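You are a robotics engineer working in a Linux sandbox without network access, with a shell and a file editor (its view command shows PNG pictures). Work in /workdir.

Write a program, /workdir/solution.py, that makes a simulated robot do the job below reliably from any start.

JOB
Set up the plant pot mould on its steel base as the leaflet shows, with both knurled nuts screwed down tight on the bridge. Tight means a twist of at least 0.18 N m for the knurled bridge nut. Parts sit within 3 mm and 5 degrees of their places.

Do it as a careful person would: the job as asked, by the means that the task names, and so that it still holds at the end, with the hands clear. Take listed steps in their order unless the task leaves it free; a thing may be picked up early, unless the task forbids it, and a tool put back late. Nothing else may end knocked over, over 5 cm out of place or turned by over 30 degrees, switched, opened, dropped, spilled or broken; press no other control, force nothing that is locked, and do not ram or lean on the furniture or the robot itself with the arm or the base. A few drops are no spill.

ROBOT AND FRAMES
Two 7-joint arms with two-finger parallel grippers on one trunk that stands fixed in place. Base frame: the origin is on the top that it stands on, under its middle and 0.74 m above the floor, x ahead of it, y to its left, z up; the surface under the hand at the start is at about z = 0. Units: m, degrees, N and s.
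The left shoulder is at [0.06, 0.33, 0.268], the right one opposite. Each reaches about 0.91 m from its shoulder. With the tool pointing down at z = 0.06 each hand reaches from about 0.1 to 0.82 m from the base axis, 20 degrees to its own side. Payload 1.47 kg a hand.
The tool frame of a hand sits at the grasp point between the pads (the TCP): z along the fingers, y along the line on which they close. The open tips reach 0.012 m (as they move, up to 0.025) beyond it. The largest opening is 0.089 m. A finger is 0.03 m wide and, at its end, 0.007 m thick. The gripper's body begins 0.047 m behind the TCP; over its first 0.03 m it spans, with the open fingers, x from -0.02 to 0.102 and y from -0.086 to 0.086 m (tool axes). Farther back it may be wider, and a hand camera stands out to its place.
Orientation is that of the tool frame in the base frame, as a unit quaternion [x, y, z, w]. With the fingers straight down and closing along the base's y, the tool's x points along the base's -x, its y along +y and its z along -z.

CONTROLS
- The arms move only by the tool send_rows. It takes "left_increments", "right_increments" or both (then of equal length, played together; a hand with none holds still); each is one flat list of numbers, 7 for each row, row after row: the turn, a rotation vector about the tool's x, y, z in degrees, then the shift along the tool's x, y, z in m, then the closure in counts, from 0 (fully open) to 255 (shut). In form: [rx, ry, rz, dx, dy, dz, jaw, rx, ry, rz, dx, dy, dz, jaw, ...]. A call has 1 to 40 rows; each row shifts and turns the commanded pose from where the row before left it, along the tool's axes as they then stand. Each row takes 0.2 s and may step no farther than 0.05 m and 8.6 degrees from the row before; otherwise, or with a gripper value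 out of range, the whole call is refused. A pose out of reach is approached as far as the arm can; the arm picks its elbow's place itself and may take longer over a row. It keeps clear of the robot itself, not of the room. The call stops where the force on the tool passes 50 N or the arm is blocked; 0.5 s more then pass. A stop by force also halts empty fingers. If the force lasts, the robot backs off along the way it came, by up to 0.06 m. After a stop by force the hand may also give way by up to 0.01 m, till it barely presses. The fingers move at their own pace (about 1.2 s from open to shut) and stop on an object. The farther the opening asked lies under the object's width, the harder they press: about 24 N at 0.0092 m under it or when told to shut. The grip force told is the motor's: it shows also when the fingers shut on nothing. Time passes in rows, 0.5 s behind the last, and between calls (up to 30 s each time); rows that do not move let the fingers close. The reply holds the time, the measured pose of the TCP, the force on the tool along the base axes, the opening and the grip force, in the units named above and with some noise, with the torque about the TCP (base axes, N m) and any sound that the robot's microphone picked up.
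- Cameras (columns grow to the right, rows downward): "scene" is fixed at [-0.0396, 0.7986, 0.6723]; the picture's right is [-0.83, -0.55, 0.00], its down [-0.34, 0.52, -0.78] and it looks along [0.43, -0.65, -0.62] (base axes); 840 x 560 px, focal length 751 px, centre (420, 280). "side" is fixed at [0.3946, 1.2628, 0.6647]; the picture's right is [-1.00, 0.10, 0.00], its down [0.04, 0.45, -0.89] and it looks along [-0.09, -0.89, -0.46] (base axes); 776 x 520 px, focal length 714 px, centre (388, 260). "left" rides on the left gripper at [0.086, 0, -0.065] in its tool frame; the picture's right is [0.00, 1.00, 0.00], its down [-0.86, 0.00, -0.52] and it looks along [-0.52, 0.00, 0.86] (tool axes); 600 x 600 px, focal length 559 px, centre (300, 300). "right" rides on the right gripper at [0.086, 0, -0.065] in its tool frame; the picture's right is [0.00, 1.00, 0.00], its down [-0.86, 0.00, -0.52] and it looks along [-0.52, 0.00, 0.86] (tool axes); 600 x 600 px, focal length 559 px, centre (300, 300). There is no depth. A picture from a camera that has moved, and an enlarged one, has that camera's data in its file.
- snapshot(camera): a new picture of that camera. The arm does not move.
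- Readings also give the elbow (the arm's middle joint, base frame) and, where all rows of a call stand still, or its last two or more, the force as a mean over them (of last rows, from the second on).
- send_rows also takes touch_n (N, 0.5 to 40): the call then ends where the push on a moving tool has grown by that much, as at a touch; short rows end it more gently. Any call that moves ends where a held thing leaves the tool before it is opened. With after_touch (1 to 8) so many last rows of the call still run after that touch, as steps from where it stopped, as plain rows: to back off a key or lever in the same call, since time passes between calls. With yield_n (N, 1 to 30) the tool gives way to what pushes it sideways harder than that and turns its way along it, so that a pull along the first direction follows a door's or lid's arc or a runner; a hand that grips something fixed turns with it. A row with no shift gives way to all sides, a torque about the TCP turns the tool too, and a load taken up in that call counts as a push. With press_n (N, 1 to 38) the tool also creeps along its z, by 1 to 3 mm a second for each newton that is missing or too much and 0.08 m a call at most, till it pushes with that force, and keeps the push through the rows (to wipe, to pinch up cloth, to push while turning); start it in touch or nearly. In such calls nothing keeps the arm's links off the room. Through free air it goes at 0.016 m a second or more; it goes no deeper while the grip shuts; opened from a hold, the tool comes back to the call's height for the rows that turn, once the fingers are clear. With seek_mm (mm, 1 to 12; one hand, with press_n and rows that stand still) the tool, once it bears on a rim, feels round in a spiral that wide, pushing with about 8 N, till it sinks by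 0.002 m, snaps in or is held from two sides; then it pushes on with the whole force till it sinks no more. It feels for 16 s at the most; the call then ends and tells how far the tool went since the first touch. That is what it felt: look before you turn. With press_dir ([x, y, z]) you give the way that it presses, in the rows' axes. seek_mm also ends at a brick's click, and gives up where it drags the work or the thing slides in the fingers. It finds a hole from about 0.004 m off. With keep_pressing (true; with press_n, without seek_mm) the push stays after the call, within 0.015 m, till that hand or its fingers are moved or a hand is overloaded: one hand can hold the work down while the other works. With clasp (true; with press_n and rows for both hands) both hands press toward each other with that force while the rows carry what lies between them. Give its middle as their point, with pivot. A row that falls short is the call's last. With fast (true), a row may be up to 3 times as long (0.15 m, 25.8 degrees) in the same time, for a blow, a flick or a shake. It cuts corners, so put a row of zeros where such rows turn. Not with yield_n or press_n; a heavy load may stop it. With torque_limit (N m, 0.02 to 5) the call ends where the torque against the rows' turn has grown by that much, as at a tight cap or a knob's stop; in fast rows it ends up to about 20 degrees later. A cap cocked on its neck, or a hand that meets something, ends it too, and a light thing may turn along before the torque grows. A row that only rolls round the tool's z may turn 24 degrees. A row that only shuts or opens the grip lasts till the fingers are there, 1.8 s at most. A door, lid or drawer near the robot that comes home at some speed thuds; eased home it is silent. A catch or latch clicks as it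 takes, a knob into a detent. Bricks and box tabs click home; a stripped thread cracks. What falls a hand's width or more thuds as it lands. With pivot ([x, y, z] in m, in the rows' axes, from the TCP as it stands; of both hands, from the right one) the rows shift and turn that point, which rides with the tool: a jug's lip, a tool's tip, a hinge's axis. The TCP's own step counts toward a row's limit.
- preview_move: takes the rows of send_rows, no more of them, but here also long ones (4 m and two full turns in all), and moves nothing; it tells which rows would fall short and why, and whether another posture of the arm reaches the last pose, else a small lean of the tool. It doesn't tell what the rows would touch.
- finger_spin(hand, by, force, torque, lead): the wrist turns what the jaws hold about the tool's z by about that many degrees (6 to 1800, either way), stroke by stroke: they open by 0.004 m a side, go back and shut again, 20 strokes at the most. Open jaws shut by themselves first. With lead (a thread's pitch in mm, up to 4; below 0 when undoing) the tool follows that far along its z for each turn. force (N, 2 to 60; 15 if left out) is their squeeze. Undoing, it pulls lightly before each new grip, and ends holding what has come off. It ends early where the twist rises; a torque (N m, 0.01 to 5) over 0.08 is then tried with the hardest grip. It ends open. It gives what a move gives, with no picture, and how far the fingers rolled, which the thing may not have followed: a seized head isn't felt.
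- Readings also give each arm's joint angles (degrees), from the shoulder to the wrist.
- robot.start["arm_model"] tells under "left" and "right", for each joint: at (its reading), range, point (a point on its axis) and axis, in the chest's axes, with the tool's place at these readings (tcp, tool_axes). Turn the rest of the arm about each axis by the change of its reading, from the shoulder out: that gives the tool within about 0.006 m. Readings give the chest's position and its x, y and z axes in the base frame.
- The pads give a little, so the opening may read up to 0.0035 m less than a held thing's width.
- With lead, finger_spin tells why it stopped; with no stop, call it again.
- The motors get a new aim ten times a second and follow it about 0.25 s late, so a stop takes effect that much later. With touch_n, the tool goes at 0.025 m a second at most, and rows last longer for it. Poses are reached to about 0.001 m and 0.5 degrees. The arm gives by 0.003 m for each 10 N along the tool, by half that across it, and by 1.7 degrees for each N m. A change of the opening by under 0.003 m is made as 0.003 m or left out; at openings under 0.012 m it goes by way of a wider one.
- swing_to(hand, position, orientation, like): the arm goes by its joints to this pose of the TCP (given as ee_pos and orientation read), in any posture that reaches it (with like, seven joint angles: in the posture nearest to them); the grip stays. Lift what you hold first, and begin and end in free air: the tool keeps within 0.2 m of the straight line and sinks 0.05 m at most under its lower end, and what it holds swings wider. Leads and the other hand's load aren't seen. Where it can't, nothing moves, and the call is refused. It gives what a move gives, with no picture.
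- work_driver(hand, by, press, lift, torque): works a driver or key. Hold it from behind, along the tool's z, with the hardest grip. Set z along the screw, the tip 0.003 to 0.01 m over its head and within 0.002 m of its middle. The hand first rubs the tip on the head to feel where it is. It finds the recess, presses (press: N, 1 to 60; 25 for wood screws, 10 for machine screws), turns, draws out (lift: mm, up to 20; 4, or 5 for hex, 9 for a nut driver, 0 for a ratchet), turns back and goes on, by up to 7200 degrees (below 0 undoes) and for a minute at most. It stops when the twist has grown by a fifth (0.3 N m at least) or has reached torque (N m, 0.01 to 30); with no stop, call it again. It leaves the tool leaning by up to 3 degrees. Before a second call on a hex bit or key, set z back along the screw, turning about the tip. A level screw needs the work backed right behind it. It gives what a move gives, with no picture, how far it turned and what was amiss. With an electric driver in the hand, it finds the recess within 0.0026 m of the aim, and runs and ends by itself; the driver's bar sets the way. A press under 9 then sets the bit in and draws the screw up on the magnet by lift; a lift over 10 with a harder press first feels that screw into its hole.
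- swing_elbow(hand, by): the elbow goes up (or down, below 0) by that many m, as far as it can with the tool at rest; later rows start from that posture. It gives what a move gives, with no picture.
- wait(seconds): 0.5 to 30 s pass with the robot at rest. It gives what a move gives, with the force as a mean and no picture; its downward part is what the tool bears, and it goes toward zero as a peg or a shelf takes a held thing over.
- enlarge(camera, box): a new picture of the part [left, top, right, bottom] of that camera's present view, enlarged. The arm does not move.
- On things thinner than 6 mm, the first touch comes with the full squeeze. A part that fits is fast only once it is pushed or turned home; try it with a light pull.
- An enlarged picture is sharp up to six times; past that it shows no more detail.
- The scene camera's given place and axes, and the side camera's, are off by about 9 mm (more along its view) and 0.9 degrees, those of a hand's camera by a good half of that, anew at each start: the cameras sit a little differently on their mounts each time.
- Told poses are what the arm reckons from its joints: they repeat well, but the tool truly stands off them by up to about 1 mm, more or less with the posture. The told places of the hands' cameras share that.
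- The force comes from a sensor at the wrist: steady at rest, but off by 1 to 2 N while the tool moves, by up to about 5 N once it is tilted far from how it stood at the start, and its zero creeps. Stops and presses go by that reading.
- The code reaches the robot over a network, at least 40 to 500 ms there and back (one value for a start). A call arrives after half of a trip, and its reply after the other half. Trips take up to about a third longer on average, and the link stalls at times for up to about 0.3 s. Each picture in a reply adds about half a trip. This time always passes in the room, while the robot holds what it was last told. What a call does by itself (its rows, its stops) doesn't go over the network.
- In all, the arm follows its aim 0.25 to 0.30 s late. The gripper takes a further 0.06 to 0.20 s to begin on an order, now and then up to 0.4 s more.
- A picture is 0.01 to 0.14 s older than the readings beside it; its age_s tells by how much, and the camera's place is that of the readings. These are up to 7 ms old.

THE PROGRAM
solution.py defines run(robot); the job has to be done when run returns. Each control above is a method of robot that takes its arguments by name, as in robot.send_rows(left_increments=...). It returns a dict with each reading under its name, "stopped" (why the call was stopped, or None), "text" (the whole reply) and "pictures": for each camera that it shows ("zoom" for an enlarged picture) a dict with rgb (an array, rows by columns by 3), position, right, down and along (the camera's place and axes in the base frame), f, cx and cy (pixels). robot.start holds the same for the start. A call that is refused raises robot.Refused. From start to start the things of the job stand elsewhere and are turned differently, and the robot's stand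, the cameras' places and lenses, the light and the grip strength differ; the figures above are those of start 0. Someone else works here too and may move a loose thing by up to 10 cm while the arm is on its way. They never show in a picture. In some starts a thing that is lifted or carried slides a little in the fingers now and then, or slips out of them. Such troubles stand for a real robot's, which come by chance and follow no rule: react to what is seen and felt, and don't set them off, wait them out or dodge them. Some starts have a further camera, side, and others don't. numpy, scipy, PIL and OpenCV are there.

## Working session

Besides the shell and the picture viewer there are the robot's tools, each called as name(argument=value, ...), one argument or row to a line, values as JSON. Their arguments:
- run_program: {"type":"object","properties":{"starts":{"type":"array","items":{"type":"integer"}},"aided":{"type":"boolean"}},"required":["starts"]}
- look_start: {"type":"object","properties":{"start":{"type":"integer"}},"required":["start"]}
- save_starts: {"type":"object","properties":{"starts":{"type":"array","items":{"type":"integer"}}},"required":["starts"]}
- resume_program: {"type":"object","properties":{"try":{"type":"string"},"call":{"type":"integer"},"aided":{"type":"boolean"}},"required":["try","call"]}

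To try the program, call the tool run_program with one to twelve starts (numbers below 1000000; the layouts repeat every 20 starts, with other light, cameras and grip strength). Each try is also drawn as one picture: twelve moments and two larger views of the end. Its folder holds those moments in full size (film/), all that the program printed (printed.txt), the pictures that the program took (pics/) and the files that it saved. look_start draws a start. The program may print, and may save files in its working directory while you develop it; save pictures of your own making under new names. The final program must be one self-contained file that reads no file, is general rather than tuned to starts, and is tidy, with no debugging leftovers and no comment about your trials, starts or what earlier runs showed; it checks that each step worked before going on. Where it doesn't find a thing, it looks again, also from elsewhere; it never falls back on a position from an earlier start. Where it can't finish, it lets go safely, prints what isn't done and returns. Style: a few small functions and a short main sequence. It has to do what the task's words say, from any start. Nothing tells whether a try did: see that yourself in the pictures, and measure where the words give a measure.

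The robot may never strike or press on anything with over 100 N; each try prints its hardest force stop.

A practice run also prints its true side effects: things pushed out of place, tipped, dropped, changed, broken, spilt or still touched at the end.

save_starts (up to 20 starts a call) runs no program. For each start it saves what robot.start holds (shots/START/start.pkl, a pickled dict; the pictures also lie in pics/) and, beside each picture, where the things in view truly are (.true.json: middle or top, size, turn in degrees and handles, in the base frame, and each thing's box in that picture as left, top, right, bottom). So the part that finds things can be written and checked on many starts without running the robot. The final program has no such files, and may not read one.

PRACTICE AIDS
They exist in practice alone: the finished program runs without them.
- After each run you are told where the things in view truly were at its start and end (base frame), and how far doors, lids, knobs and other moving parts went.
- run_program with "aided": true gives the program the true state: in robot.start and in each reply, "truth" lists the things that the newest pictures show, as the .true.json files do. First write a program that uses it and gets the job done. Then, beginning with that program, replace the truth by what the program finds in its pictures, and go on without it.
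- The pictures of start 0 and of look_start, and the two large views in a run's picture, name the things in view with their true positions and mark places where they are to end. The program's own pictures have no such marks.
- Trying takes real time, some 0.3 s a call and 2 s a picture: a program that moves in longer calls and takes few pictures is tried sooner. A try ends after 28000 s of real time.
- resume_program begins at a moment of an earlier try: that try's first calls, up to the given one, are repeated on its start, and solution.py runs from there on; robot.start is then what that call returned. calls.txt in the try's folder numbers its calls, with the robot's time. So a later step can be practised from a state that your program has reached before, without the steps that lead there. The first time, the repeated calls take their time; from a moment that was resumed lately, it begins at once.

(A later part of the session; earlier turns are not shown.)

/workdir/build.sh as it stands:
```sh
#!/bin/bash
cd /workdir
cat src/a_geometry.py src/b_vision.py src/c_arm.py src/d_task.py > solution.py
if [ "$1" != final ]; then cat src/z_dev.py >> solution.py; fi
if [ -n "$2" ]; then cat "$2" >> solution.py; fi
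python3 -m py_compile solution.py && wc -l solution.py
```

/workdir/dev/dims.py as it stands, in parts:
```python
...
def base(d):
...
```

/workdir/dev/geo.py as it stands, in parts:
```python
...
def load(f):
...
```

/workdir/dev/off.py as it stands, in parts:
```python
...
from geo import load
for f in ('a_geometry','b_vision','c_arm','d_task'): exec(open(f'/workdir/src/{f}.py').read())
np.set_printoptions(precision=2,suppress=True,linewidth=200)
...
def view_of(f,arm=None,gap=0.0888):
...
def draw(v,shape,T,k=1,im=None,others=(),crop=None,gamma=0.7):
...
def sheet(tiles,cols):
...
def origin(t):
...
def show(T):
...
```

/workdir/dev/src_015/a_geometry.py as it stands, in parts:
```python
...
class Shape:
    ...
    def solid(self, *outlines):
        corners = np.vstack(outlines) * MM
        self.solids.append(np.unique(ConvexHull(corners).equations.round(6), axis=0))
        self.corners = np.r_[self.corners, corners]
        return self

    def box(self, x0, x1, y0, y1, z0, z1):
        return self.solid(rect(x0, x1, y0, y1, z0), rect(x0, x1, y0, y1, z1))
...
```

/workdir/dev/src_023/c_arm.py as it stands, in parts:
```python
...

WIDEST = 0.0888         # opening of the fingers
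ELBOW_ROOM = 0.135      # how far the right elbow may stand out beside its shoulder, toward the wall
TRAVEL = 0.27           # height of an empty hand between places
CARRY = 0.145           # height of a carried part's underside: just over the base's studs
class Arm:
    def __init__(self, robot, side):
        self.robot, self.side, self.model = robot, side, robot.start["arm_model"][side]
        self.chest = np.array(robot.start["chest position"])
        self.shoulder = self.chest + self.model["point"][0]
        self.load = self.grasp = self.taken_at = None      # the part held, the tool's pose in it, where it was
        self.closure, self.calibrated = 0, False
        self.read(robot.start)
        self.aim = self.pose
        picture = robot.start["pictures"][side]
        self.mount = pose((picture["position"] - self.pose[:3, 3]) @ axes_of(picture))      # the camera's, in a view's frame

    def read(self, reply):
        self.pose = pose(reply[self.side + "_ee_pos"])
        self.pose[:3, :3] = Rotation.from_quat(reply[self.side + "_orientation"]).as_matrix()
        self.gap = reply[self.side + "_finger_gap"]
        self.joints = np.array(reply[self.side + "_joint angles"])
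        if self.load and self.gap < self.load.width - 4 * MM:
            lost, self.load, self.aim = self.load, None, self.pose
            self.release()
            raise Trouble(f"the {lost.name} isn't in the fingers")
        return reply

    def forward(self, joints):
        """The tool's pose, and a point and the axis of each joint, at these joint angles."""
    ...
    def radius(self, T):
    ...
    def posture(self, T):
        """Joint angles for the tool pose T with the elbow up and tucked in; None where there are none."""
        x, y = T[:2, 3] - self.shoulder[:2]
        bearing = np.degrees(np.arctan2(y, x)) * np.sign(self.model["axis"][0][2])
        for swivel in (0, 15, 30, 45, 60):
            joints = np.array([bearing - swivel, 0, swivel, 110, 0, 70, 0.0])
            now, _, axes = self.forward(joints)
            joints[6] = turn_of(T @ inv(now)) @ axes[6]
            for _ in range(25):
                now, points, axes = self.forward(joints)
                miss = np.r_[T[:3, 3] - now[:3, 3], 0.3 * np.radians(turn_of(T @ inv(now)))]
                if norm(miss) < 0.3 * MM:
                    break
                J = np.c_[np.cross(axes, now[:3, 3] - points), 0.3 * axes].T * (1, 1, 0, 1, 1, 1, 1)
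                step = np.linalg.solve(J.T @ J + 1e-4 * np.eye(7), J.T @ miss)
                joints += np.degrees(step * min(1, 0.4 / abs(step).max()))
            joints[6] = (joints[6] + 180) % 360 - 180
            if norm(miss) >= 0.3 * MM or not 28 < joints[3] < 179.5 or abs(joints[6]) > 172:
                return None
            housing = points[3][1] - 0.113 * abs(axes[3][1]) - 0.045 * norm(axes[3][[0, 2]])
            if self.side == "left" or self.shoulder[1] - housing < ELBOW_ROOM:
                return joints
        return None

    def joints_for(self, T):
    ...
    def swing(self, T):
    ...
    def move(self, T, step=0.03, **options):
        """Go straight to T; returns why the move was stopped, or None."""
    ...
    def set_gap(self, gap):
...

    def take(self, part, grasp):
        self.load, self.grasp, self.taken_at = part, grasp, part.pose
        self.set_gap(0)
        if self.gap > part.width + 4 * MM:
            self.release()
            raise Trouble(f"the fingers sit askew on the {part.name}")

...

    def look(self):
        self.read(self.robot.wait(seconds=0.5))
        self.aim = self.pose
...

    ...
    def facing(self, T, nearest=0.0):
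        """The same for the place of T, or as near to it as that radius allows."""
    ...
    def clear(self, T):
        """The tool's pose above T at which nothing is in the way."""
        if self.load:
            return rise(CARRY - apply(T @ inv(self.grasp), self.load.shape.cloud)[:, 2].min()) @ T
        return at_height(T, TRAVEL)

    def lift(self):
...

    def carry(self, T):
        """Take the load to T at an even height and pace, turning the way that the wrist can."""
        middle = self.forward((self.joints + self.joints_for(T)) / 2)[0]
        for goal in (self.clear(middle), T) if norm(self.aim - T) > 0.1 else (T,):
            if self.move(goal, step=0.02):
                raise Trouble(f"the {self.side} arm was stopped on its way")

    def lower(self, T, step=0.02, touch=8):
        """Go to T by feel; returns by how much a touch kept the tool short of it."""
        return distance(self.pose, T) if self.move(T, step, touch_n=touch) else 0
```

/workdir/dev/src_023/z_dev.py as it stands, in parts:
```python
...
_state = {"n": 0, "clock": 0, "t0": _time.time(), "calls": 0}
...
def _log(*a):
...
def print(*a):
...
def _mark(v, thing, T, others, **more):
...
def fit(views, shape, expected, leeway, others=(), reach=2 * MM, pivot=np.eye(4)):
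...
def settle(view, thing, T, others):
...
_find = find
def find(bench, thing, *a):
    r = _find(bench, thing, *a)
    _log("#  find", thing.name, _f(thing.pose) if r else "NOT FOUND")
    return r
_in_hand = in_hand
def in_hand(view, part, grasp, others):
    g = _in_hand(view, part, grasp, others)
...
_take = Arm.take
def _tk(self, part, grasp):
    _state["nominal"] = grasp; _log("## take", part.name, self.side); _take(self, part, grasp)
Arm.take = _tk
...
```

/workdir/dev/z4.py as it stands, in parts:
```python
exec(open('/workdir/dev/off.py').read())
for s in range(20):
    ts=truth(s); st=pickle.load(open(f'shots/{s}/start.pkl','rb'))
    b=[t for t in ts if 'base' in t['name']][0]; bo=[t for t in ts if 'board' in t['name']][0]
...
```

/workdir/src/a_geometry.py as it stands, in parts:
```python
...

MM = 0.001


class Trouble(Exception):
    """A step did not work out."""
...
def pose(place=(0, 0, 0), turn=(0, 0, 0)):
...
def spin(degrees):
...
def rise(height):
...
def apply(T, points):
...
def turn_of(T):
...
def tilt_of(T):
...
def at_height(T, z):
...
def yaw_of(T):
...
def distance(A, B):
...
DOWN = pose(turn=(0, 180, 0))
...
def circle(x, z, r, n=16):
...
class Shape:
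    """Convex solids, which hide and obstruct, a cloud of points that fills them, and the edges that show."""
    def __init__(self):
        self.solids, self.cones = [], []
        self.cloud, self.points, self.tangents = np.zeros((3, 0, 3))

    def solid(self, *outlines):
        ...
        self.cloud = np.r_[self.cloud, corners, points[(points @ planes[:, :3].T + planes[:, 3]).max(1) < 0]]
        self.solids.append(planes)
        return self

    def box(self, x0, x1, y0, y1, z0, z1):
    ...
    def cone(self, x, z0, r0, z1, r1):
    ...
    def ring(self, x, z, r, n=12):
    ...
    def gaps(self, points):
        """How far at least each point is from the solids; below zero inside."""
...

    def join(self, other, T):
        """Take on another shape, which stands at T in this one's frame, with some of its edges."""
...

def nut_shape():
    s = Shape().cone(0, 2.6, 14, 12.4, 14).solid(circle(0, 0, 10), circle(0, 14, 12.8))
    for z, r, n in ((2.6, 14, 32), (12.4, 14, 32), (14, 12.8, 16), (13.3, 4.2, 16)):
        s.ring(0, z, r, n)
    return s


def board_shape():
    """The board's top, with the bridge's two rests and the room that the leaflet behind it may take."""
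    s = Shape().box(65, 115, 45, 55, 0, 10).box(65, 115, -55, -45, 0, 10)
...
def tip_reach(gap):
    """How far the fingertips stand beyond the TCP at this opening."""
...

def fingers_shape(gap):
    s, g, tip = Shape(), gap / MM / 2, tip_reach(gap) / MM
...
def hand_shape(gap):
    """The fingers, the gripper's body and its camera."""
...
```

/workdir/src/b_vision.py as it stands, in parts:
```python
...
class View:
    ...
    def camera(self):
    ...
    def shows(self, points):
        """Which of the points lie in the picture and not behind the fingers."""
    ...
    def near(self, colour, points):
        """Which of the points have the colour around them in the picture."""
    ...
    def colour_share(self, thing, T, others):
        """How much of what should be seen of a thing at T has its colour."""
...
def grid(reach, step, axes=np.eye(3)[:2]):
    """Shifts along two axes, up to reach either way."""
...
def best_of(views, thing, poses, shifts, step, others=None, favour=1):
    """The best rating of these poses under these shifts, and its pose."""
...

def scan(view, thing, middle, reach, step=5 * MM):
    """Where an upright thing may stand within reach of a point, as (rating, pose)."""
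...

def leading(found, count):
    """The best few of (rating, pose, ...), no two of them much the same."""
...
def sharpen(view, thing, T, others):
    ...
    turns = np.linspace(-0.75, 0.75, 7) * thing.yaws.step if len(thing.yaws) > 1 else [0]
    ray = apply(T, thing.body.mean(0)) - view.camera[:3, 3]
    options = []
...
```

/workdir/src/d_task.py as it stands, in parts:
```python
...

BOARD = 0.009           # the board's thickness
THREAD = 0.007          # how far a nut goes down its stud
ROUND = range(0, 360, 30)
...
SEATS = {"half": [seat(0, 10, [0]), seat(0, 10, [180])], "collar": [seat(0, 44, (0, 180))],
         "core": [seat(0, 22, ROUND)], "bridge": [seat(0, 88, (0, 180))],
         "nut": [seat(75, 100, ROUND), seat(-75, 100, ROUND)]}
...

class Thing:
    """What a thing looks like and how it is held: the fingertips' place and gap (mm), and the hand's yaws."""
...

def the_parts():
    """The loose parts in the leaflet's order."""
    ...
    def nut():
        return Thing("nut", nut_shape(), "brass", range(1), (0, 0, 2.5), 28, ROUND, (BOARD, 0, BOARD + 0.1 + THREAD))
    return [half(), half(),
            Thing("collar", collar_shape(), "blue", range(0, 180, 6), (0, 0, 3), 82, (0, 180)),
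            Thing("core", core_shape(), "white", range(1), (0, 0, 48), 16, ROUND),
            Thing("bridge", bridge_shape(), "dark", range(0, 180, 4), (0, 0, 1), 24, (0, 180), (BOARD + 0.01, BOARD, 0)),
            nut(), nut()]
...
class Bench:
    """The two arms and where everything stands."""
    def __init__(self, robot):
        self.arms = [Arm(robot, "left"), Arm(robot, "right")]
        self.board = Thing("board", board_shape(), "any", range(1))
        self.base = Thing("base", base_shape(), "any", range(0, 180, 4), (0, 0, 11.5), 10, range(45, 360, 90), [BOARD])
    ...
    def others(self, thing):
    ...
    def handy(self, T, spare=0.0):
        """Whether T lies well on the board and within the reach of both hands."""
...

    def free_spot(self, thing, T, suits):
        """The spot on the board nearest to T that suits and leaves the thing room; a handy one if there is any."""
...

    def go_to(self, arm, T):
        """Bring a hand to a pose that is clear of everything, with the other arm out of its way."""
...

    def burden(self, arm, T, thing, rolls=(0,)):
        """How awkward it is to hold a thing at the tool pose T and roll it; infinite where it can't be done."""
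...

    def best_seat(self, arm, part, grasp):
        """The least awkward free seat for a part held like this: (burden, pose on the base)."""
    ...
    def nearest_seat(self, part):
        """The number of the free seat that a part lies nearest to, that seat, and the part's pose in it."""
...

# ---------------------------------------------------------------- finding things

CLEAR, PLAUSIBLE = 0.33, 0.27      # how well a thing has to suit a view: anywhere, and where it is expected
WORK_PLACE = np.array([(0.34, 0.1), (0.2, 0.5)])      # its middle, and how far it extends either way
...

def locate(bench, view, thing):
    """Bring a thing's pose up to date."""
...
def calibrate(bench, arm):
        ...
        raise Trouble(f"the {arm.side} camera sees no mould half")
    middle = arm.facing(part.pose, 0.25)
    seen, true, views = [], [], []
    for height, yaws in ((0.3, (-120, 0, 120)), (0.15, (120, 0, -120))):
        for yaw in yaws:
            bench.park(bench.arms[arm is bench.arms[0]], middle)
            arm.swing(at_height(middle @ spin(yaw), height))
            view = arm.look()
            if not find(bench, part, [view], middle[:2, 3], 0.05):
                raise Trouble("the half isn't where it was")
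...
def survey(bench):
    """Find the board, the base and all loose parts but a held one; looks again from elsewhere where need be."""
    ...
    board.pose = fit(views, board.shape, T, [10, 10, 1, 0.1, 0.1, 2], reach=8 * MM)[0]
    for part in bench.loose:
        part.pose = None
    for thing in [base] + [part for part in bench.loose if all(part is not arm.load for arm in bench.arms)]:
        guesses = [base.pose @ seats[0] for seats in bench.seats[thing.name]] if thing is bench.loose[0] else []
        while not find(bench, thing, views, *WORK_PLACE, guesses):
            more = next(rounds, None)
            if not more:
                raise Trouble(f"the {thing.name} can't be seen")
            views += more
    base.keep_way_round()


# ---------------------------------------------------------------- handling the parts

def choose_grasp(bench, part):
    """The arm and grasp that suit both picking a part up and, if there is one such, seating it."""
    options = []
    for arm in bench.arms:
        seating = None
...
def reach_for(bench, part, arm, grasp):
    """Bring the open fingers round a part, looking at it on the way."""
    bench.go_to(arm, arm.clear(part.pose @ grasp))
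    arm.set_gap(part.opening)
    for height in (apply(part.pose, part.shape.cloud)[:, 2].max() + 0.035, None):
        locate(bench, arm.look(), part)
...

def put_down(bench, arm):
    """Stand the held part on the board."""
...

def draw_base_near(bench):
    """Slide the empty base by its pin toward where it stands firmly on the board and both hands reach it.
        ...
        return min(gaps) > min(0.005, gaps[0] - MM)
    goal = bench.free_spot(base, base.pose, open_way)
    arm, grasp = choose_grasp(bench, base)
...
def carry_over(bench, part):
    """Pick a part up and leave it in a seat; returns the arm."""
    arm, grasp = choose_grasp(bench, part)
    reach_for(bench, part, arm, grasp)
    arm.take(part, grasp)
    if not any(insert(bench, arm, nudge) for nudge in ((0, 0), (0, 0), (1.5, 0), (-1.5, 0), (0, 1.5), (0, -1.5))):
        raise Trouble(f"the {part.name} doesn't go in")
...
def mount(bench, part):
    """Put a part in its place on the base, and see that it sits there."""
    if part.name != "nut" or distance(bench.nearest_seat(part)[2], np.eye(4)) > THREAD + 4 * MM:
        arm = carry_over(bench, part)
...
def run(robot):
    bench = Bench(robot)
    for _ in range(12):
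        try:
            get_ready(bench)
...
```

```bash
cd /workdir && cat > dev/ed.py <<'E'
def sub(f,a,b,n=1):
    f='/workdir/src/'+{'a':'a_geometry','b':'b_vision','c':'c_arm','d':'d_task','z':'z_dev'}[f]+'.py'
    s=open(f).read(); assert s.count(a)==n,(f,a,s.count(a)); open(f,'w').write(s.replace(a,b))
def between(f,a,b,new):
    f='/workdir/src/'+{'a':'a_geometry','b':'b_vision','c':'c_arm','d':'d_task','z':'z_dev'}[f]+'.py'
    s=open(f).read(); assert s.count(a)==1,(f,a,s.count(a)); i=s.index(a); j=s.index(b,i) if b else len(s); open(f,'w').write(s[:i]+new+s[j:])
E
cd dev && python3 - <<'E'
from ed import *
# geometry
sub('a','''        self.cloud, self.points, self.tangents = np.zeros((3, 0, 3))''','''        self.corners, self.cloud, self.points, self.tangents = np.zeros((4, 0, 3))''')
sub('a','''        self.solids.append(planes)
        return self
''','''        self.corners = np.r_[self.corners, corners]
        self.solids.append(planes)
        return self
''')
sub('a','''    def join(self, other, T):''','''    def lowest(self, T):
        return apply(T, self.corners)[:, 2].min()

    def join(self, other, T):''')
between('a','def nut_shape','def board_shape','''def nut_shape():
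    s = Shape().cone(0, 3, 14, 12.6, 14)
    s.solid(circle(0, 0, 5.5), circle(0, 3, 13.5), circle(0, 12.6, 13.5), circle(0, 14, 12.8))
    for z, r in ((0, 5), (0.7, 4.3), (3, 14), (12.6, 14), (14, 12.8), (13.3, 4.3), (14, 5)):
        s.ring(0, z, r, 32 if r == 14 else 16)
    return s


''')
sub('a','''def fingers_shape(gap):''','''def opening_for(width):
    return min(width + 14 * MM, WIDEST)


def fingers_shape(gap):''')
sub('a','''MM = 0.001
''','''MM = 0.001
BOARD = 0.009           # the board's thickness
WIDEST = 0.0888         # opening of the fingers
''')
sub('c','''WIDEST = 0.0888         # opening of the fingers
''','')
sub('d','''BOARD = 0.009           # the board's thickness
''','')

# vision
between('b','def scan(','def leading','''def scan(view, thing, stances, middle, reach, step=5 * MM):
    """Where a thing may rest in one of these stances within reach of a point, as (rating, pose)."""
    patches = np.ceil(np.broadcast_to(reach, 2) / 0.05).astype(int)
    shifts, found = grid(reach / patches, step), []
    for patch in np.ndindex(*patches):
        T = pose((*middle + reach * ((2 * np.array(patch) + 1) / patches - 1), thing.levels[0]))
        places = apply(T, shifts + (0, 0, thing.middle[2]))
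        likely = shifts[view.shows(places) & view.near(thing.colour, places)]
        if len(likely):
            found += [best_of([view], thing, [T @ stance], likely, step) for stance in stances]
    return found


''')
sub('b','''    ray = apply(T, thing.body.mean(0)) - view.camera[:3, 3]''','''    ray = apply(T, thing.middle) - view.camera[:3, 3]''')
sub('b','''def in_hand(''','''def lie_of(views, thing, place, others):
    """How well a thing suits views from several sides, whichever way up it lies near a place, and its pose."""
    shifts = np.vstack([grid(0.024, 0.004) + (0, 0, z) for z in (0, BOARD, 2 * BOARD)])
    options = []
    for stances in thing.falls:
        for _, T in leading([best_of(views, thing, [pose((*place, 0)) @ S], shifts, 0.004) for S in stances], 3):
            T, share = fit(views, thing.shape, T, [5, 5, 5, 10, 10, 10], others, 4 * MM)
            quality = share * np.mean([view.colour_share(thing, T, others) for view in views])
            afloat = min(abs(thing.shape.lowest(T) - level) for level in thing.levels)
            options.append((quality * (1 + np.exp(-(afloat / 0.0015) ** 2)), quality, T))
    return max(options, key=lambda option: option[0])[1:]


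def in_hand(''')

# arm
sub('c','''        self.load = self.grasp = self.taken_at = None      # the part held, the tool's pose in it, where it was''',
'''        self.load = self.grasp = self.width = None      # the part held, the tool's pose in it, and the grip's width''')
sub('c','''self.gap < self.load.width - 4 * MM''','''self.gap < self.width - 4 * MM''')
sub('c','''not 28 < joints[3] < 179.5 or abs(joints[6]) > 172:''','''not 28 < joints[3] < 179.5 or joints[5] < 15 or abs(joints[6]) > 172:''')
between('c','    def take(','    def look(','''    def take(self, part, grasp, width):
        self.load, self.grasp, self.width, part.taken_at = part, grasp, width, part.pose
        self.set_gap(0)
        if self.gap > width + 4 * MM:
            self.release()
            raise Trouble(f"the fingers sit askew on the {part.name}")

    def release(self):
        """Let go and draw back from what was held."""
        if self.load:
            self.load.pose, self.load = self.pose @ inv(self.grasp), None
        if self.closure == 255:
            self.set_gap(opening_for(self.gap))
        self.move(self.aim @ rise(-0.04), step=0.008)

''')
sub('c','''            return rise(CARRY - apply(T @ inv(self.grasp), self.load.shape.cloud)[:, 2].min()) @ T''','''            return rise(CARRY - self.load.shape.lowest(T @ inv(self.grasp))) @ T''')
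between('c','    def carry(','    def lower(','''    def carry(self, T):
        """Take the load to T at an even height and pace, turning the way that the joints can."""
        start, change = self.joints, self.joints_for(T) - self.joints
        stages = int(abs(change).max() // 60) + 1 + (norm(self.aim - T) > 0.1)
        for goal in [self.clear(self.forward(start + change * n / stages)[0]) for n in range(1, stages)] + [T]:
            if self.move(goal, step=0.02):
                raise Trouble(f"the {self.side} arm was stopped on its way")

''')

# task
between('d','class Thing:','def the_parts','''# How a part may come to rest when it is dropped, as turns about its x and y.
FALLS = {"half": [(90, 0), (-90, 0), (0, 90), (0, -90), (180, 0)], "collar": [(20, 0), (0, 20), (14, 14), (14, -14)],
         "core": [(85, 0), (110, 0)], "bridge": [(90, 0), (45, 0), (0, 8)], "nut": [(a, 0) for a in range(30, 181, 30)]}

# Where else it can be gripped then: a point between the pads, the turns that bring y onto the closing line, the width.
ALONG_X, ALONG_Y, ALONG_Z = [(0, 0, 90), (0, 0, -90)], [(0, 0, 0), (0, 0, 180)], [(90, 0, 0), (-90, 0, 0)]
ACROSS = [(0, 0, yaw) for yaw in ROUND]
GRIPS = {"half": [((0, 18, 26), ALONG_X, 64), ((26, 18, 26), ALONG_Y, 36), ((-26, 18, 26), ALONG_Y, 36)],
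         "collar": [((0, 0, 8), ALONG_Y, 82), ((46, 0, 8), ALONG_Y, 20), ((-46, 0, 8), ALONG_Y, 20)],
         "core": [((0, 0, 42), ACROSS, 36)], "nut": [((0, 0, 8), ACROSS, 28)],
         "bridge": [((0, 0, 7), ALONG_Y, 24), ((20, 6, 6), ALONG_Z, 12), ((20, -6, 6), ALONG_Z, 12)]}


class Thing:
    """What a thing looks like and how it is held: the fingertips' place and gap (mm), and the hand's yaws."""

    def __init__(self, name, shape, colour, yaws, spot=(0, 0, 0), width=30, holds=(), levels=(BOARD, 0)):
        self.name, self.shape, self.colour, self.yaws = name, shape, colour, yaws
        self.width, self.leans, self.pose, self.taken_at = width * MM, [0], None, None
        self.levels = list(levels) + [BOARD + seats[0][2, 3] for seats in SEATS.get(name, ())[:1]]
        self.grasps = [pose(np.array(spot) * MM) @ rise(tip_reach(self.width)) @ spin(yaw) @ DOWN for yaw in holds]
        inside = shape.cloud[shape.gaps(shape.cloud) < -0.9 * MM]
        self.middle, self.body = inside.mean(0), np.random.default_rng(0).permutation(inside)[:30]
        self.falls = [[self.resting(spin(yaw) @ pose(turn=(*fall, 0))) for yaw in range(0, 360, yaws.step)]
                      for fall in [(0, 0)] + FALLS.get(name, [])]

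    def resting(self, T):
        """The thing turned like T, at rest on the plane z = 0 with its middle over the origin."""
        return pose((*-apply(T, self.middle)[:2], -self.shape.lowest(T))) @ T

    def stands(self):
        return tilt_of(self.pose) < 5 and min(abs(self.pose[2, 3] - level) for level in self.levels) < 4 * MM

    def keep_way_round(self):
        """From now on, don't look for it with its two ends swapped."""
        yaw = round(yaw_of(self.pose))
        self.yaws = range(yaw - 40, yaw + 41, self.yaws.step)


''')
sub('d','''"brass", range(1),''','''"brass", range(0, 1, 30),''')
sub('d','''"white", range(1),''','''"white", range(0, 1, 10),''')
sub('d','''"any", range(1))''','''"any", range(0, 1, 360))''')
sub('d','''range(0, 180, 4), (0, 0, 1), 24''','''range(0, 180, 4), (0, 0, 2), 24''')
between('d','    def free_spot(','    def go_to(','''    def over_floor(self, points):
        """How high the lowest of the points is over the board, or over the table beside it."""
        x, y, z = apply(inv(self.board.pose), points).T
        return (z + BOARD * ((abs(x) > 0.173) | (abs(y) > 0.403))).min()

    def free_spot(self, thing, stances, near, room, suits):
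        """The spot on the board nearest to a pose that suits and leaves the thing room; a handy one if there is any."""
        obstacles = self.obstacles(thing)
        spots = [pose(apply(self.board.pose, shift)) for shift in grid((0.12, 0.3), 0.01)]
        for spot in sorted(spots, key=lambda spot: distance(spot, near) + (not self.handy(spot, 0.01))):
            around = obstacles[norm(obstacles - spot[:3, 3], axis=1) < 0.2]
            for T in (spot @ stance for stance in stances):
                if thing.shape.gaps(apply(inv(T), around)).min(initial=1) > room and suits(T):
                    return T
        raise Trouble(f"there is no room for the {thing.name}")

    def park(self, arm, room_for=None):
        """Stand an arm aside: the left one turns outward unless the other is or has to come close to its foot."""
        right = [T for T in (self.arms[1].aim, room_for) if T is not None]
        outward = arm.side == "left" and min(map(arm.radius, right)) > 0.29
        T = arm.over(0.37, 35, 0.33) if outward else arm.over(0.45 if arm.side == "left" else 0.37, 0, 0.33)
        if distance(arm.aim, T) > 0.01:
            arm.lift()
            arm.swing(T)

''')
between('d','    def burden(','    def best_seat(','''    def burden(self, arm, T, thing, rolls=(0,), width=None):
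        """How awkward it is to hold a thing at the tool pose T and roll it; infinite where it can't be done."""
        hand = hand_shape(opening_for(width or thing.width))
        if not 0.21 < arm.radius(T) < 0.675 or self.over_floor(apply(T, hand.corners)) < 1.5 * MM:
            return np.inf
        joints = arm.posture(T)
        if joints is None or joints[6] + max(rolls) > 172 or arm.posture(at_height(T, TRAVEL)) is None:
            return np.inf
        around = apply(inv(T), self.obstacles(thing))
        around = around[norm(around[:, :2], axis=1) < 0.13]
        room = min(hand.gaps(apply(spin(-roll), around)).min(initial=1) for roll in rolls)
        squeeze = np.inf if room < MM else 4 * max(0, 1 - room / 0.012)
        return ((arm.radius(T) - 0.42) / 0.2) ** 2 + (joints[6] / 140) ** 4 + squeeze

''')
between('d','def find(','def locate(','''def look_round(bench, arm, part, T):
    """Pictures from three sides, as the hand rolls about the tool pose T."""
    bench.go_to(arm, at_height(T @ spin(-120), max(T[2, 3], TRAVEL)))
    arm.set_gap(opening_for(part.width))
    for roll in (-120, 0, 120):
        if arm.move(T @ spin(roll)):
            raise Trouble(f"the hand was stopped over the {part.name}")
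        yield arm.look()


def candidates(bench, thing, views, stances, middle, reach):
    """The likeliest places for a thing that nothing else has taken, as (rating, pose, view)."""
    taken = [apply(other.pose, other.middle) for other in bench.others(thing)]
    return leading([(rating, T, view) for view in views for rating, T in scan(view, thing, stances, middle, reach)
                    if rating > 0.4 and all(norm(apply(T, thing.middle) - place) > 0.025 for place in taken)], 6)


def find(bench, thing, views, middle, reach, guesses=()):
    """Search the views for an upright thing within reach of a point and at the guessed poses; tells whether it is there."""
    found = candidates(bench, thing, views, [spin(yaw) for yaw in thing.yaws], middle, reach)
    found += [(0.8, T, view) for T in guesses for view in views if view.shows(apply(T, thing.body)).mean() > 0.7]
    tried = [(*settle(view, thing, T, bench.others(thing)), rating) for rating, T, view in found]
    quality, T, _ = max(tried, key=lambda t: t[0] * t[2], default=(0, None, 0))
    if quality > CLEAR:
        thing.pose = T
    return quality > CLEAR


def examine(bench, part, T):
    """See from close by whether a part is near T, and how it lies."""
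    place = pose(apply(T, part.middle))
    arm = min(bench.arms, key=lambda arm: abs(arm.radius(place) - 0.42) + bool(arm.load))
    over = at_height(arm.facing(place, 0.25), 0.075)
    if part.name != "nut" or place[2, 3] > 0.035 or bench.burden(arm, over, part, range(-120, 121, 30)) == np.inf:
        over = at_height(over, 0.16)
    quality, T = lie_of(list(look_round(bench, arm, part, over)), part, place[:2, 3], bench.others(part))
    part.pose = T if quality > CLEAR else None
    return quality > CLEAR


def search(bench, part, views):
    """Find a loose part. One that isn't seen standing, or of a kind that has been handled, may have fallen over."""
    seats = [bench.base.pose @ seats[0] for seats in bench.seats[part.name]] if part is bench.loose[0] else []
    if find(bench, part, views, *WORK_PLACE, seats):
        handled = any(other.name == part.name and other.taken_at is not None for other in bench.loose)
        if not handled or bench.seated(part) or examine(bench, part, part.pose):
            return True
    stances = [stance for stances in part.falls for stance in stances]
    places = []
    for _, T, _ in candidates(bench, part, views, stances, *WORK_PLACE):
        if all(distance(T, place) > 0.05 for place in places):
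            places.append(T)
    return any(examine(bench, part, T) for T in places)


''')
between('d','    middle = arm.facing(part.pose, 0.25)\n','            if not find(bench, part, [view], middle','''    middle = arm.facing(part.pose, 0.25)
    seen, true, views = [], [], []
    for height in (0.3, 0.15):
        for view in look_round(bench, arm, part, at_height(middle, height)):
''')
between('d','    for part in bench.loose:\n        part.pose = None','# ---------------------------------------------------------------- handling','''    for part in bench.loose:
        part.pose = None

    def found(thing):
        if thing is base:
            return find(bench, base, views, *WORK_PLACE, [] if base.pose is None else [base.pose])
        return any(thing is arm.load for arm in bench.arms) or search(bench, thing, views)
    for thing in [base] + bench.loose:
        while not found(thing):
            more = next(rounds, None)
            if not more:
                raise Trouble(f"the {thing.name} can't be seen")
            views += more
    base.keep_way_round()


''')
sub('d','''

# ---------------------------------------------------------------- finding things''','''
    def seated(self, part):
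        """Whether a part is in a seat, or a nut on its way there."""
        error = self.nearest_seat(part)[2]
        return norm(error[:2, 3]) < 4 * MM and abs(error[2, 3]) < THREAD + 4 * MM and tilt_of(error) < 5


# ---------------------------------------------------------------- finding things''')
sub('d','''    arm.set_gap(part.opening)
    for height''','''    arm.set_gap(opening_for(part.width))
    for height''')
between('d','def put_down(','def draw_base_near(','''def best_stance(part, grasp, width):
    """The most upright way in which a part held like this can be set down without the hand touching the board."""
    hand = hand_shape(opening_for(width))
    ups = TILTS[:, 2, :3]
    room = (hand.corners @ ups.T).min(0) - (apply(inv(grasp), part.shape.corners) @ ups.T).min(0)
    return part.resting(TILTS[np.argmax(ups @ grasp[2, :3] - 2 * (room < 1.5 * MM))] @ inv(grasp))


def put_down(bench, arm):
    """Set the held part on the board, as upright as the grip allows."""
    part, grasp = arm.load, arm.grasp
    stance = best_stance(part, grasp, arm.width)
    stances = sorted((spin(yaw) @ stance for yaw in ROUND), key=lambda T: norm(turn_of(inv(T) @ part.taken_at)))
    spot = bench.free_spot(part, stances, part.taken_at, 0.012 if tilt_of(stance) < 5 else 0.03,
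                           lambda T: bench.burden(arm, T @ grasp, part, width=arm.width) < 3)
    bench.go_to(arm, arm.clear(spot @ grasp))
    if arm.lower(rise(-6 * MM) @ spot @ grasp, touch=5) > 12 * MM:
        survey(bench)
        raise Trouble(f"something is in the way of putting the {part.name} down")
    arm.release()


def turning_grasps(part):
    """All ways to grip a part from above as it lies, as (cost, grasp, width); those that right it best cost least."""
    for point, closings, width in GRIPS[part.name]:
        hand = hand_shape(opening_for(width * MM))
        for closing, roll, aside, depth in itertools.product(closings, range(0, 360, 5), (0, 11, -11), (4, 10)):
            tips = pose(np.array(point) * MM, closing) @ pose(turn=(0, roll, 0)) @ pose((aside * MM, 0, depth * MM))
            grasp = tips @ rise(-tip_reach(width * MM))
            slant = tilt_of(part.pose @ grasp @ DOWN)
            if slant < 62 and hand.gaps(apply(inv(grasp), part.shape.cloud)).min() > 2 * MM:
                left = tilt_of(best_stance(part, grasp, width * MM))
                yield left / 5 + (slant / 45) ** 2 + abs(aside) / 20 - depth / 10, grasp, width * MM


def turn_over(bench, part):
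    """Take a part as it lies, turn it as far toward upright as one grip allows, and set it on a free spot."""
    options = []
    for cost, grasp, width in sorted(turning_grasps(part), key=lambda option: option[0]):
        if options and cost > min(option[0] for option in options):
            break
        burdens = [(bench.burden(arm, part.pose @ grasp, part, width=width), arm) for arm in bench.arms]
        options += [(cost + burden, arm, grasp, width) for burden, arm in burdens if burden < np.inf]
    if not options:
        raise Trouble(f"no hand can get at the {part.name}")
    _, arm, grasp, width = min(options, key=lambda option: option[0])
    T = part.pose @ grasp
    bench.go_to(arm, arm.clear(T @ rise(-0.04)))
    arm.set_gap(opening_for(width))
    if arm.lower(T @ rise(-0.04)) or arm.lower(T) > 2 * MM:
        raise Trouble(f"the hand met something on its way to the {part.name}")
    arm.take(part, grasp, width)
    put_down(bench, arm)
    if not examine(bench, part, part.pose):
        raise Trouble(f"the {part.name} isn't where it was put")


def stand_up(bench, part):
    """See to it that a part stands upright where a hand can take it."""
    for _ in range(5):
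        if part.stands() and any(bench.burden(arm, part.pose @ grasp, part) < np.inf
                                 for arm in bench.arms for grasp in part.grasps):
            return
        turn_over(bench, part)
    raise Trouble(f"the {part.name} won't stand")


''')
sub('d','''# ---------------------------------------------------------------- handling the parts

''','''# ---------------------------------------------------------------- handling the parts

TILTS = np.array([pose(turn=(x, y, 0)) @ DOWN for x in range(-45, 46, 3) for y in range(-60, 61, 3)])      # of the hand


''')
sub('d','''    goal = bench.free_spot(base, base.pose, open_way)''','''    goal = bench.free_spot(base, [spin(yaw_of(base.pose))], base.pose, 0.012, open_way)''')
sub('d','''    arm, grasp = choose_grasp(bench, part)
    reach_for(bench, part, arm, grasp)
    arm.take(part, grasp)
''','''    stand_up(bench, part)
    arm, grasp = choose_grasp(bench, part)
    reach_for(bench, part, arm, grasp)
    arm.take(part, grasp, part.width)
''')
sub('d','''    if part.name != "nut" or distance(bench.nearest_seat(part)[2], np.eye(4)) > THREAD + 4 * MM:''','''    if part.name != "nut" or not bench.seated(part):''')
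sub('d','''range(12):
        try:''','''range(20):
        try:''')
sub('z','''def _tk(self, part, grasp):
    _state["nominal"] = grasp; _log("## take", part.name, self.side); _take(self, part, grasp)''','''def _tk(self, part, grasp, width):
    _state["nominal"] = grasp; _log("## take", part.name, self.side, width); _take(self, part, grasp, width)
_lie = lie_of
def lie_of(views, thing, place, others):
    q, T = _lie(views, thing, place, others)
    _log("## lie", f"v{views[0].n}", thing.name, f"q {q:.2f}", "middle", (apply(T, thing.middle) * 1000).round(1), "up", T[2, :3].round(2), f"tilt {tilt_of(T):.0f} lowest {thing.shape.lowest(T) * 1000:.1f}")
    for v in views: _mark(v, thing, T, others, expected=T, q=q)
    return q, T
_fs = Bench.free_spot
def _fsw(self, thing, *a):
    T = _fs(self, thing, *a); _log("## spot", thing.name, (T[:3, 3] * 1000).round(), f"tilt {tilt_of(T):.0f}"); return T
Bench.free_spot = _fsw''')
E
grep -n "resumed" ../src/z_dev.py; cd .. && ./build.sh
```

```text
1309 solution.py
```

```bash
cd /workdir/dev && cat ../runs/027_start12/printed.txt | cut -c1-330 | head -20; cat > t25.py <<'E'
from off import *
st=pickle.load(open('/workdir/shots/0/start.pkl','rb'))
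class R: start=st
t0=time.time(); b=Bench(R); print('bench',time.time()-t0)
P={p.name:p for p in b.loose}
sets=[('half','027_start12',(22,23,24)),('half','027_start12',(28,29,30)),('core','027_start12',(34,35,36)),('bridge','027_start12',(40,41,42)),('nut','027_start12',(46,47,48)),('nut','027_start12',(52,53,54)),('nut','024_start14',(5,6,7))]
tiles=[]
import off
for name,r,ns in sets:
    views=[view_of(f'/workdir/runs/{r}/v{n:03d}.pkl') for n in ns]
    log=[]; old=off.__dict__.setdefault('_f',off.fit)
    def f2(*a,**k):
        T,s=old(*a,**k); log.append((s,T)); return T,s
    off.fit=f2
    t0=time.time()
    q,T=lie_of(views,P[name],views[0].tool[:2,3]+(0.012,-0.009),[])
    print(name,'q %.2f'%q,(apply(T,P[name].middle)*1000).round(1),T[2,:3],'low %.1f'%(P[name].shape.lowest(T)*1000),'%.0fs'%(time.time()-t0),'others:',' '.join('%.2f@%.0f'%(s,tilt_of(U)) for s,U in sorted(log,key=lambda l:-l[0])[:9]))
    tiles.append(draw(views[0],P[name].shape,T,crop=330))
sheet(tiles,4)
E
python3 t25.py
```

```text
19 {'name': 'steel mould base', 'centre': [0.249, 0.145, 0.063], 'size': [0.2, 0.104, 0.108], 'yaw': 76.0, 'tilt': 0, 'foot_top_z': [0.009, 0.117]}
19 {'name': 'silicone mould half', 'centre': [0.274, 0.305, 0.027], 'size': [0.064, 0.036, 0.056], 'yaw': -71.0, 'tilt': 90, 'foot_top_z': [0.009, 0.045]}
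25 {'name': 'silicone mould half', 'centre': [0.283, -0.052, 0.037], 'size': [0.064, 0.036, 0.056], 'yaw': 74.0, 'tilt': 0, 'foot_top_z': [0.009, 0.065]}
31 {'name': 'clamping collar', 'centre': [0.435, 0.425, 0.017], 'size': [0.116, 0.082, 0.016], 'yaw': -14.0, 'tilt': 0, 'foot_top_z': [0.009, 0.025]}
31 {'name': 'pot core', 'centre': [0.47, -0.154, 0.05], 'size': [0.036, 0.036, 0.082], 'yaw': -75.0, 'tilt': 0, 'foot_top_z': [0.009, 0.091]}
37 {'name': 'core bridge', 'centre': [0.468, 0.116, 0.021], 'size': [0.184, 0.024, 0.012], 'yaw': -90.0, 'tilt': 90, 'foot_top_z': [0.009, 0.033]}
43 {'name': 'knurled bridge nut', 'centre': [0.373, -0.056, 0.016], 'size': [0.028, 0.028, 0.014], 'yaw': 113.0, 'tilt': 0, 'foot_top_z': [0.009, 0.023]}
49 {'name': 'knurled bridge nut', 'centre': [0.397, -0.213, 0.016], 'size': [0.028, 0.028, 0.014], 'yaw': -155.0, 'tilt': 0, 'foot_top_z': [0.009, 0.023]}
55 {'name': 'pot mould leaflet', 'centre': [0.629, 0.135, 0.133], 'size': [0.42, 0.193, 0.265], 'yaw': -89.0, 'tilt': 0, 'foot_top_z': [0.0, 0.265]}
55 {'name': 'pot mould work board', 'centre': [0.339, 0.116, 0.01], 'size': [0.8, 0.34, 0.019], 'yaw': -90.0, 'tilt': 0, 'foot_top_z': [0.0, 0.019]}
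bench 0.09138321876525879
half q 0.08 [296.7 300.5  32. ] [-1.   -0.01  0.02] low -0.6 5s others: 0.09@89 0.08@90 0.08@91 0.08@90 0.07@179 0.07@89 0.07@92 0.07@88 0.06@2
half q 0.84 [280.5 -51.2  31.5] [0. 0. 1.] low 8.7 5s others: 0.84@0 0.36@180 0.26@180 0.23@88 0.22@90 0.19@179 0.18@93 0.17@90 0.16@2
core q 0.80 [ 470.1 -153.6   40.7] [ 0. -0.  1.] low 10.4 2s others: 0.80@0 0.79@0 0.79@0 0.13@110 0.12@109 0.09@108 0.09@85 0.07@86 0.07@83
bridge q 0.38 [468.3 116.4  20.7] [ 0.    1.   -0.02] low 8.3 4s others: 0.38@91 0.38@89 0.09@10 0.09@10 0.09@89 0.09@4 0.08@11 0.06@53 0.05@16
nut q 0.68 [373.3 -55.8  17.1] [-0.  0.  1.] low 9.2 2s others: 0.77@179 0.77@179 0.77@179 0.68@0 0.68@0 0.68@0 0.33@151 0.30@16 0.28@17
nut q 0.66 [ 397.3 -213.    17.1] [0.   0.01 1.  ] low 9.1 2s others: 0.82@180 0.82@180 0.82@180 0.66@0 0.66@0 0.66@0 0.31@151 0.29@17 0.28@16
nut q 0.65 [460.2  30.2  14.9] [ 0.02 -0.01 -1.  ] low 8.5 2s others: 0.65@179 0.65@179 0.64@179 0.49@2 0.48@2 0.48@2 0.39@160 0.36@164 0.34@161
```

View /workdir/dev/a.png

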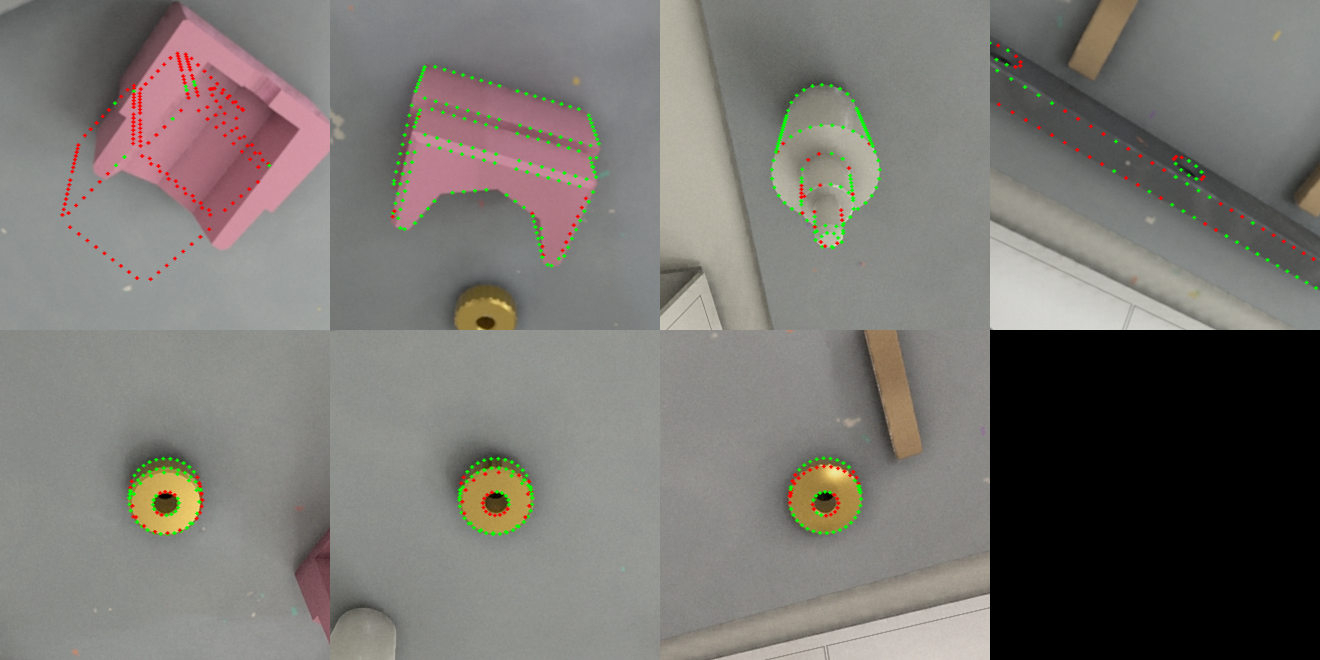

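```bash
cd /workdir/dev && cat > t26.py <<'E'
from off import *
st=pickle.load(open('/workdir/shots/0/start.pkl','rb'))
class R: start=st
b=Bench(R); P={p.name:p for p in b.loose}
views=[view_of(f'/workdir/runs/027_start12/v{n:03d}.pkl') for n in (22,23,24)]
th=P['half']; place=views[0].tool[:2,3]; print(place, th.middle)
shifts = np.vstack([grid(0.024, 0.004) + (0, 0, z) for z in (0, BOARD, 2 * BOARD)])
tiles=[]
for k,stances in enumerate(th.falls):
    L=leading([best_of(views, th, [pose((*place, 0)) @ S], shifts, 0.004) for S in stances], 3)
    print(k,[(round(r,2),(apply(T,th.middle)*1000).round()) for r,T in L])
    if k==2:
        T,s=fit(views, th.shape, L[0][1], [5, 5, 5, 10, 10, 10], [], 4 * MM); print(s,T[2],th.shape.lowest(T))
        tiles=[draw(v,th.shape,T,crop=400) for v in views]
views=[view_of(f'/workdir/runs/027_start12/v{n:03d}.pkl') for n in (40,41,42)]
q,T=lie_of(views,P['bridge'],views[0].tool[:2,3],[])
tiles+=[draw(v,P['bridge'].shape,T,crop=400) for v in views]
sheet(tiles,3)
E
python3 t26.py
```

```text
[0.31 0.3 ] [0.   0.02 0.02]
0 [(np.float32(1.03), array([285., 305.,  23.])), (np.float32(1.01), array([285., 293.,  23.])), (np.float32(0.97), array([285., 301.,  23.]))]
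1 [(np.float32(1.13), array([285., 309.,  39.])), (np.float32(1.11), array([285., 309.,  30.])), (np.float32(1.09), array([285., 305.,  21.]))]
2 [(np.float32(1.24), array([285., 309.,  24.])), (np.float32(1.11), array([285., 297.,  15.])), (np.float32(1.03), array([285., 301.,  24.]))]
0.12439483231684041 [ 0.02 -1.   -0.    0.05] 0.008667141825804185
3 [(np.float32(1.24), array([285., 309.,  32.])), (np.float32(1.14), array([285., 301.,  32.])), (np.float32(1.08), array([285., 297.,  32.]))]
4 [(np.float32(1.2), array([285., 297.,  32.])), (np.float32(1.08), array([289., 301.,  32.])), (np.float32(1.07), array([285., 305.,  41.]))]
5 [(np.float32(1.45), array([285., 309.,  33.])), (np.float32(1.3), array([285., 293.,  33.])), (np.float32(1.07), array([285., 297.,  33.]))]
```

View /workdir/dev/a.png

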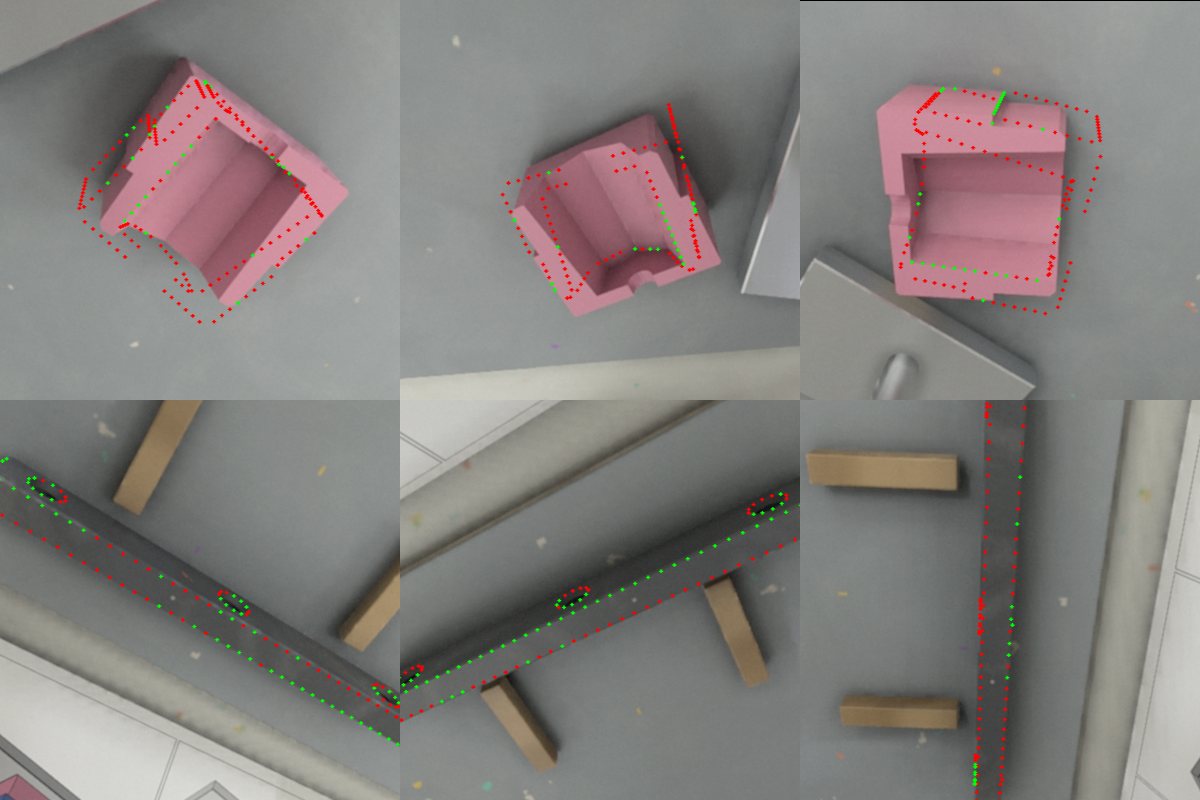

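```bash
cd /workdir/dev && cat > t26.py <<'E'
from off import *
st=pickle.load(open('/workdir/shots/0/start.pkl','rb'))
class R: start=st
b=Bench(R); P={p.name:p for p in b.loose}
V=lambda ns,r='027_start12':[view_of(f'/workdir/runs/{r}/v{n:03d}.pkl') for n in ns]
q,T=lie_of(V((22,23,24)),P['half'],np.array((0.285,0.295)),[]); print(q,T[2],P['half'].shape.lowest(T))
for ns,pl in (((22,23,24),(0.27,0.22)),((34,35,36),(0.52,-0.1)),((40,41,42),(0.42,0.116)),((40,41,42),(0.52,0.116)),((46,47,48),(0.373,-0.056))):
    views=V(ns)
    print(ns,[(n,round(lie_of(views,P[n],np.array(pl),[])[0],2)) for n in ('core','bridge')],flush=True)
views=V((15,16,17,18))
b.base.pose=pose((0.249,0.145,BOARD))@spin(76)
for n in ('half','collar','core','bridge','nut'):
    t0=time.time(); part=P[n]
    ok=find(b,part,views,*WORK_PLACE); print(n,'upright',ok and show(part.pose),'%.0fs'%(time.time()-t0)); t0=time.time()
    if n=='half':
        part=b.loose[0]; print('second',find(b,part,views,*WORK_PLACE))
    c=candidates(b,part,views,[s for ss in part.falls for s in ss],*WORK_PLACE)
    print('   %.0fs'%(time.time()-t0),[(round(float(r),2),(apply(T,part.middle)*1000).round().astype(int).tolist(),round(tilt_of(T))) for r,T,v in c],flush=True)
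E
python3 t26.py
```

```text
0.859545738660809 [-0.   -1.   -0.    0.04] 0.008639201546887035
(22, 23, 24) [('core', np.float64(0.19)), ('bridge', np.float64(0.08))]
(34, 35, 36) [('core', np.float64(0.04)), ('bridge', np.float64(0.08))]
(40, 41, 42) [('core', np.float64(0.05)), ('bridge', np.float64(0.06))]
(40, 41, 42) [('core', np.float64(0.1)), ('bridge', np.float64(0.08))]
(46, 47, 48) [('core', np.float64(0.08)), ('bridge', np.float64(0.03))]
half upright [299.5 -58.6   9.1] yaw 73.8 tilt [0.04 0.1 ] 3s
second False
   12s [(0.82, [270, 305, 24], 90), (0.75, [270, 305, 24], 90), (0.62, [285, 310, 42], 180), (0.62, [280, 300, 30], 90), (0.62, [270, 305, 30], 90), (0.6, [275, 305, 30], 90)]
collar upright [434.7 425.7   9.1] yaw 165.7 tilt [-0.05 -0.12] 1s
   3s [(0.82, [435, 425, 17], 0), (0.79, [435, 425, 17], 0), (0.74, [440, 425, 30], 20), (0.7, [440, 425, 35], 20), (0.66, [440, 425, 35], 20), (0.6, [440, 425, 35], 20)]
core upright [ 469.9 -153.8    9.1] yaw 0.0 tilt [-0.19  0.07] 1s
   18s [(0.78, [470, -155, 39], 0), (0.75, [470, -155, 39], 0), (0.74, [470, -155, 39], 0), (0.74, [470, -155, 39], 0), (0.73, [470, -155, 39], 0), (0.72, [470, -155, 39], 0)]
bridge upright False 5s
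   35s [(0.7, [470, 115, 31], 90), (0.68, [470, 115, 31], 90), (0.68, [310, 125, 31], 45), (0.64, [470, 115, 31], 90), (0.63, [470, 120, 31], 90), (0.6, [310, 130, 31], 45)]
nut upright [374.2 -56.2   9. ] yaw 0.0 tilt [-0.01  0.03] 0s
   2s [(0.87, [375, -55, 21], 150), (0.87, [375, -55, 17], 0), (0.87, [375, -55, 17], 0), (0.87, [375, -55, 17], 0), (0.87, [375, -55, 17], 0), (0.87, [375, -55, 17], 0)]
```

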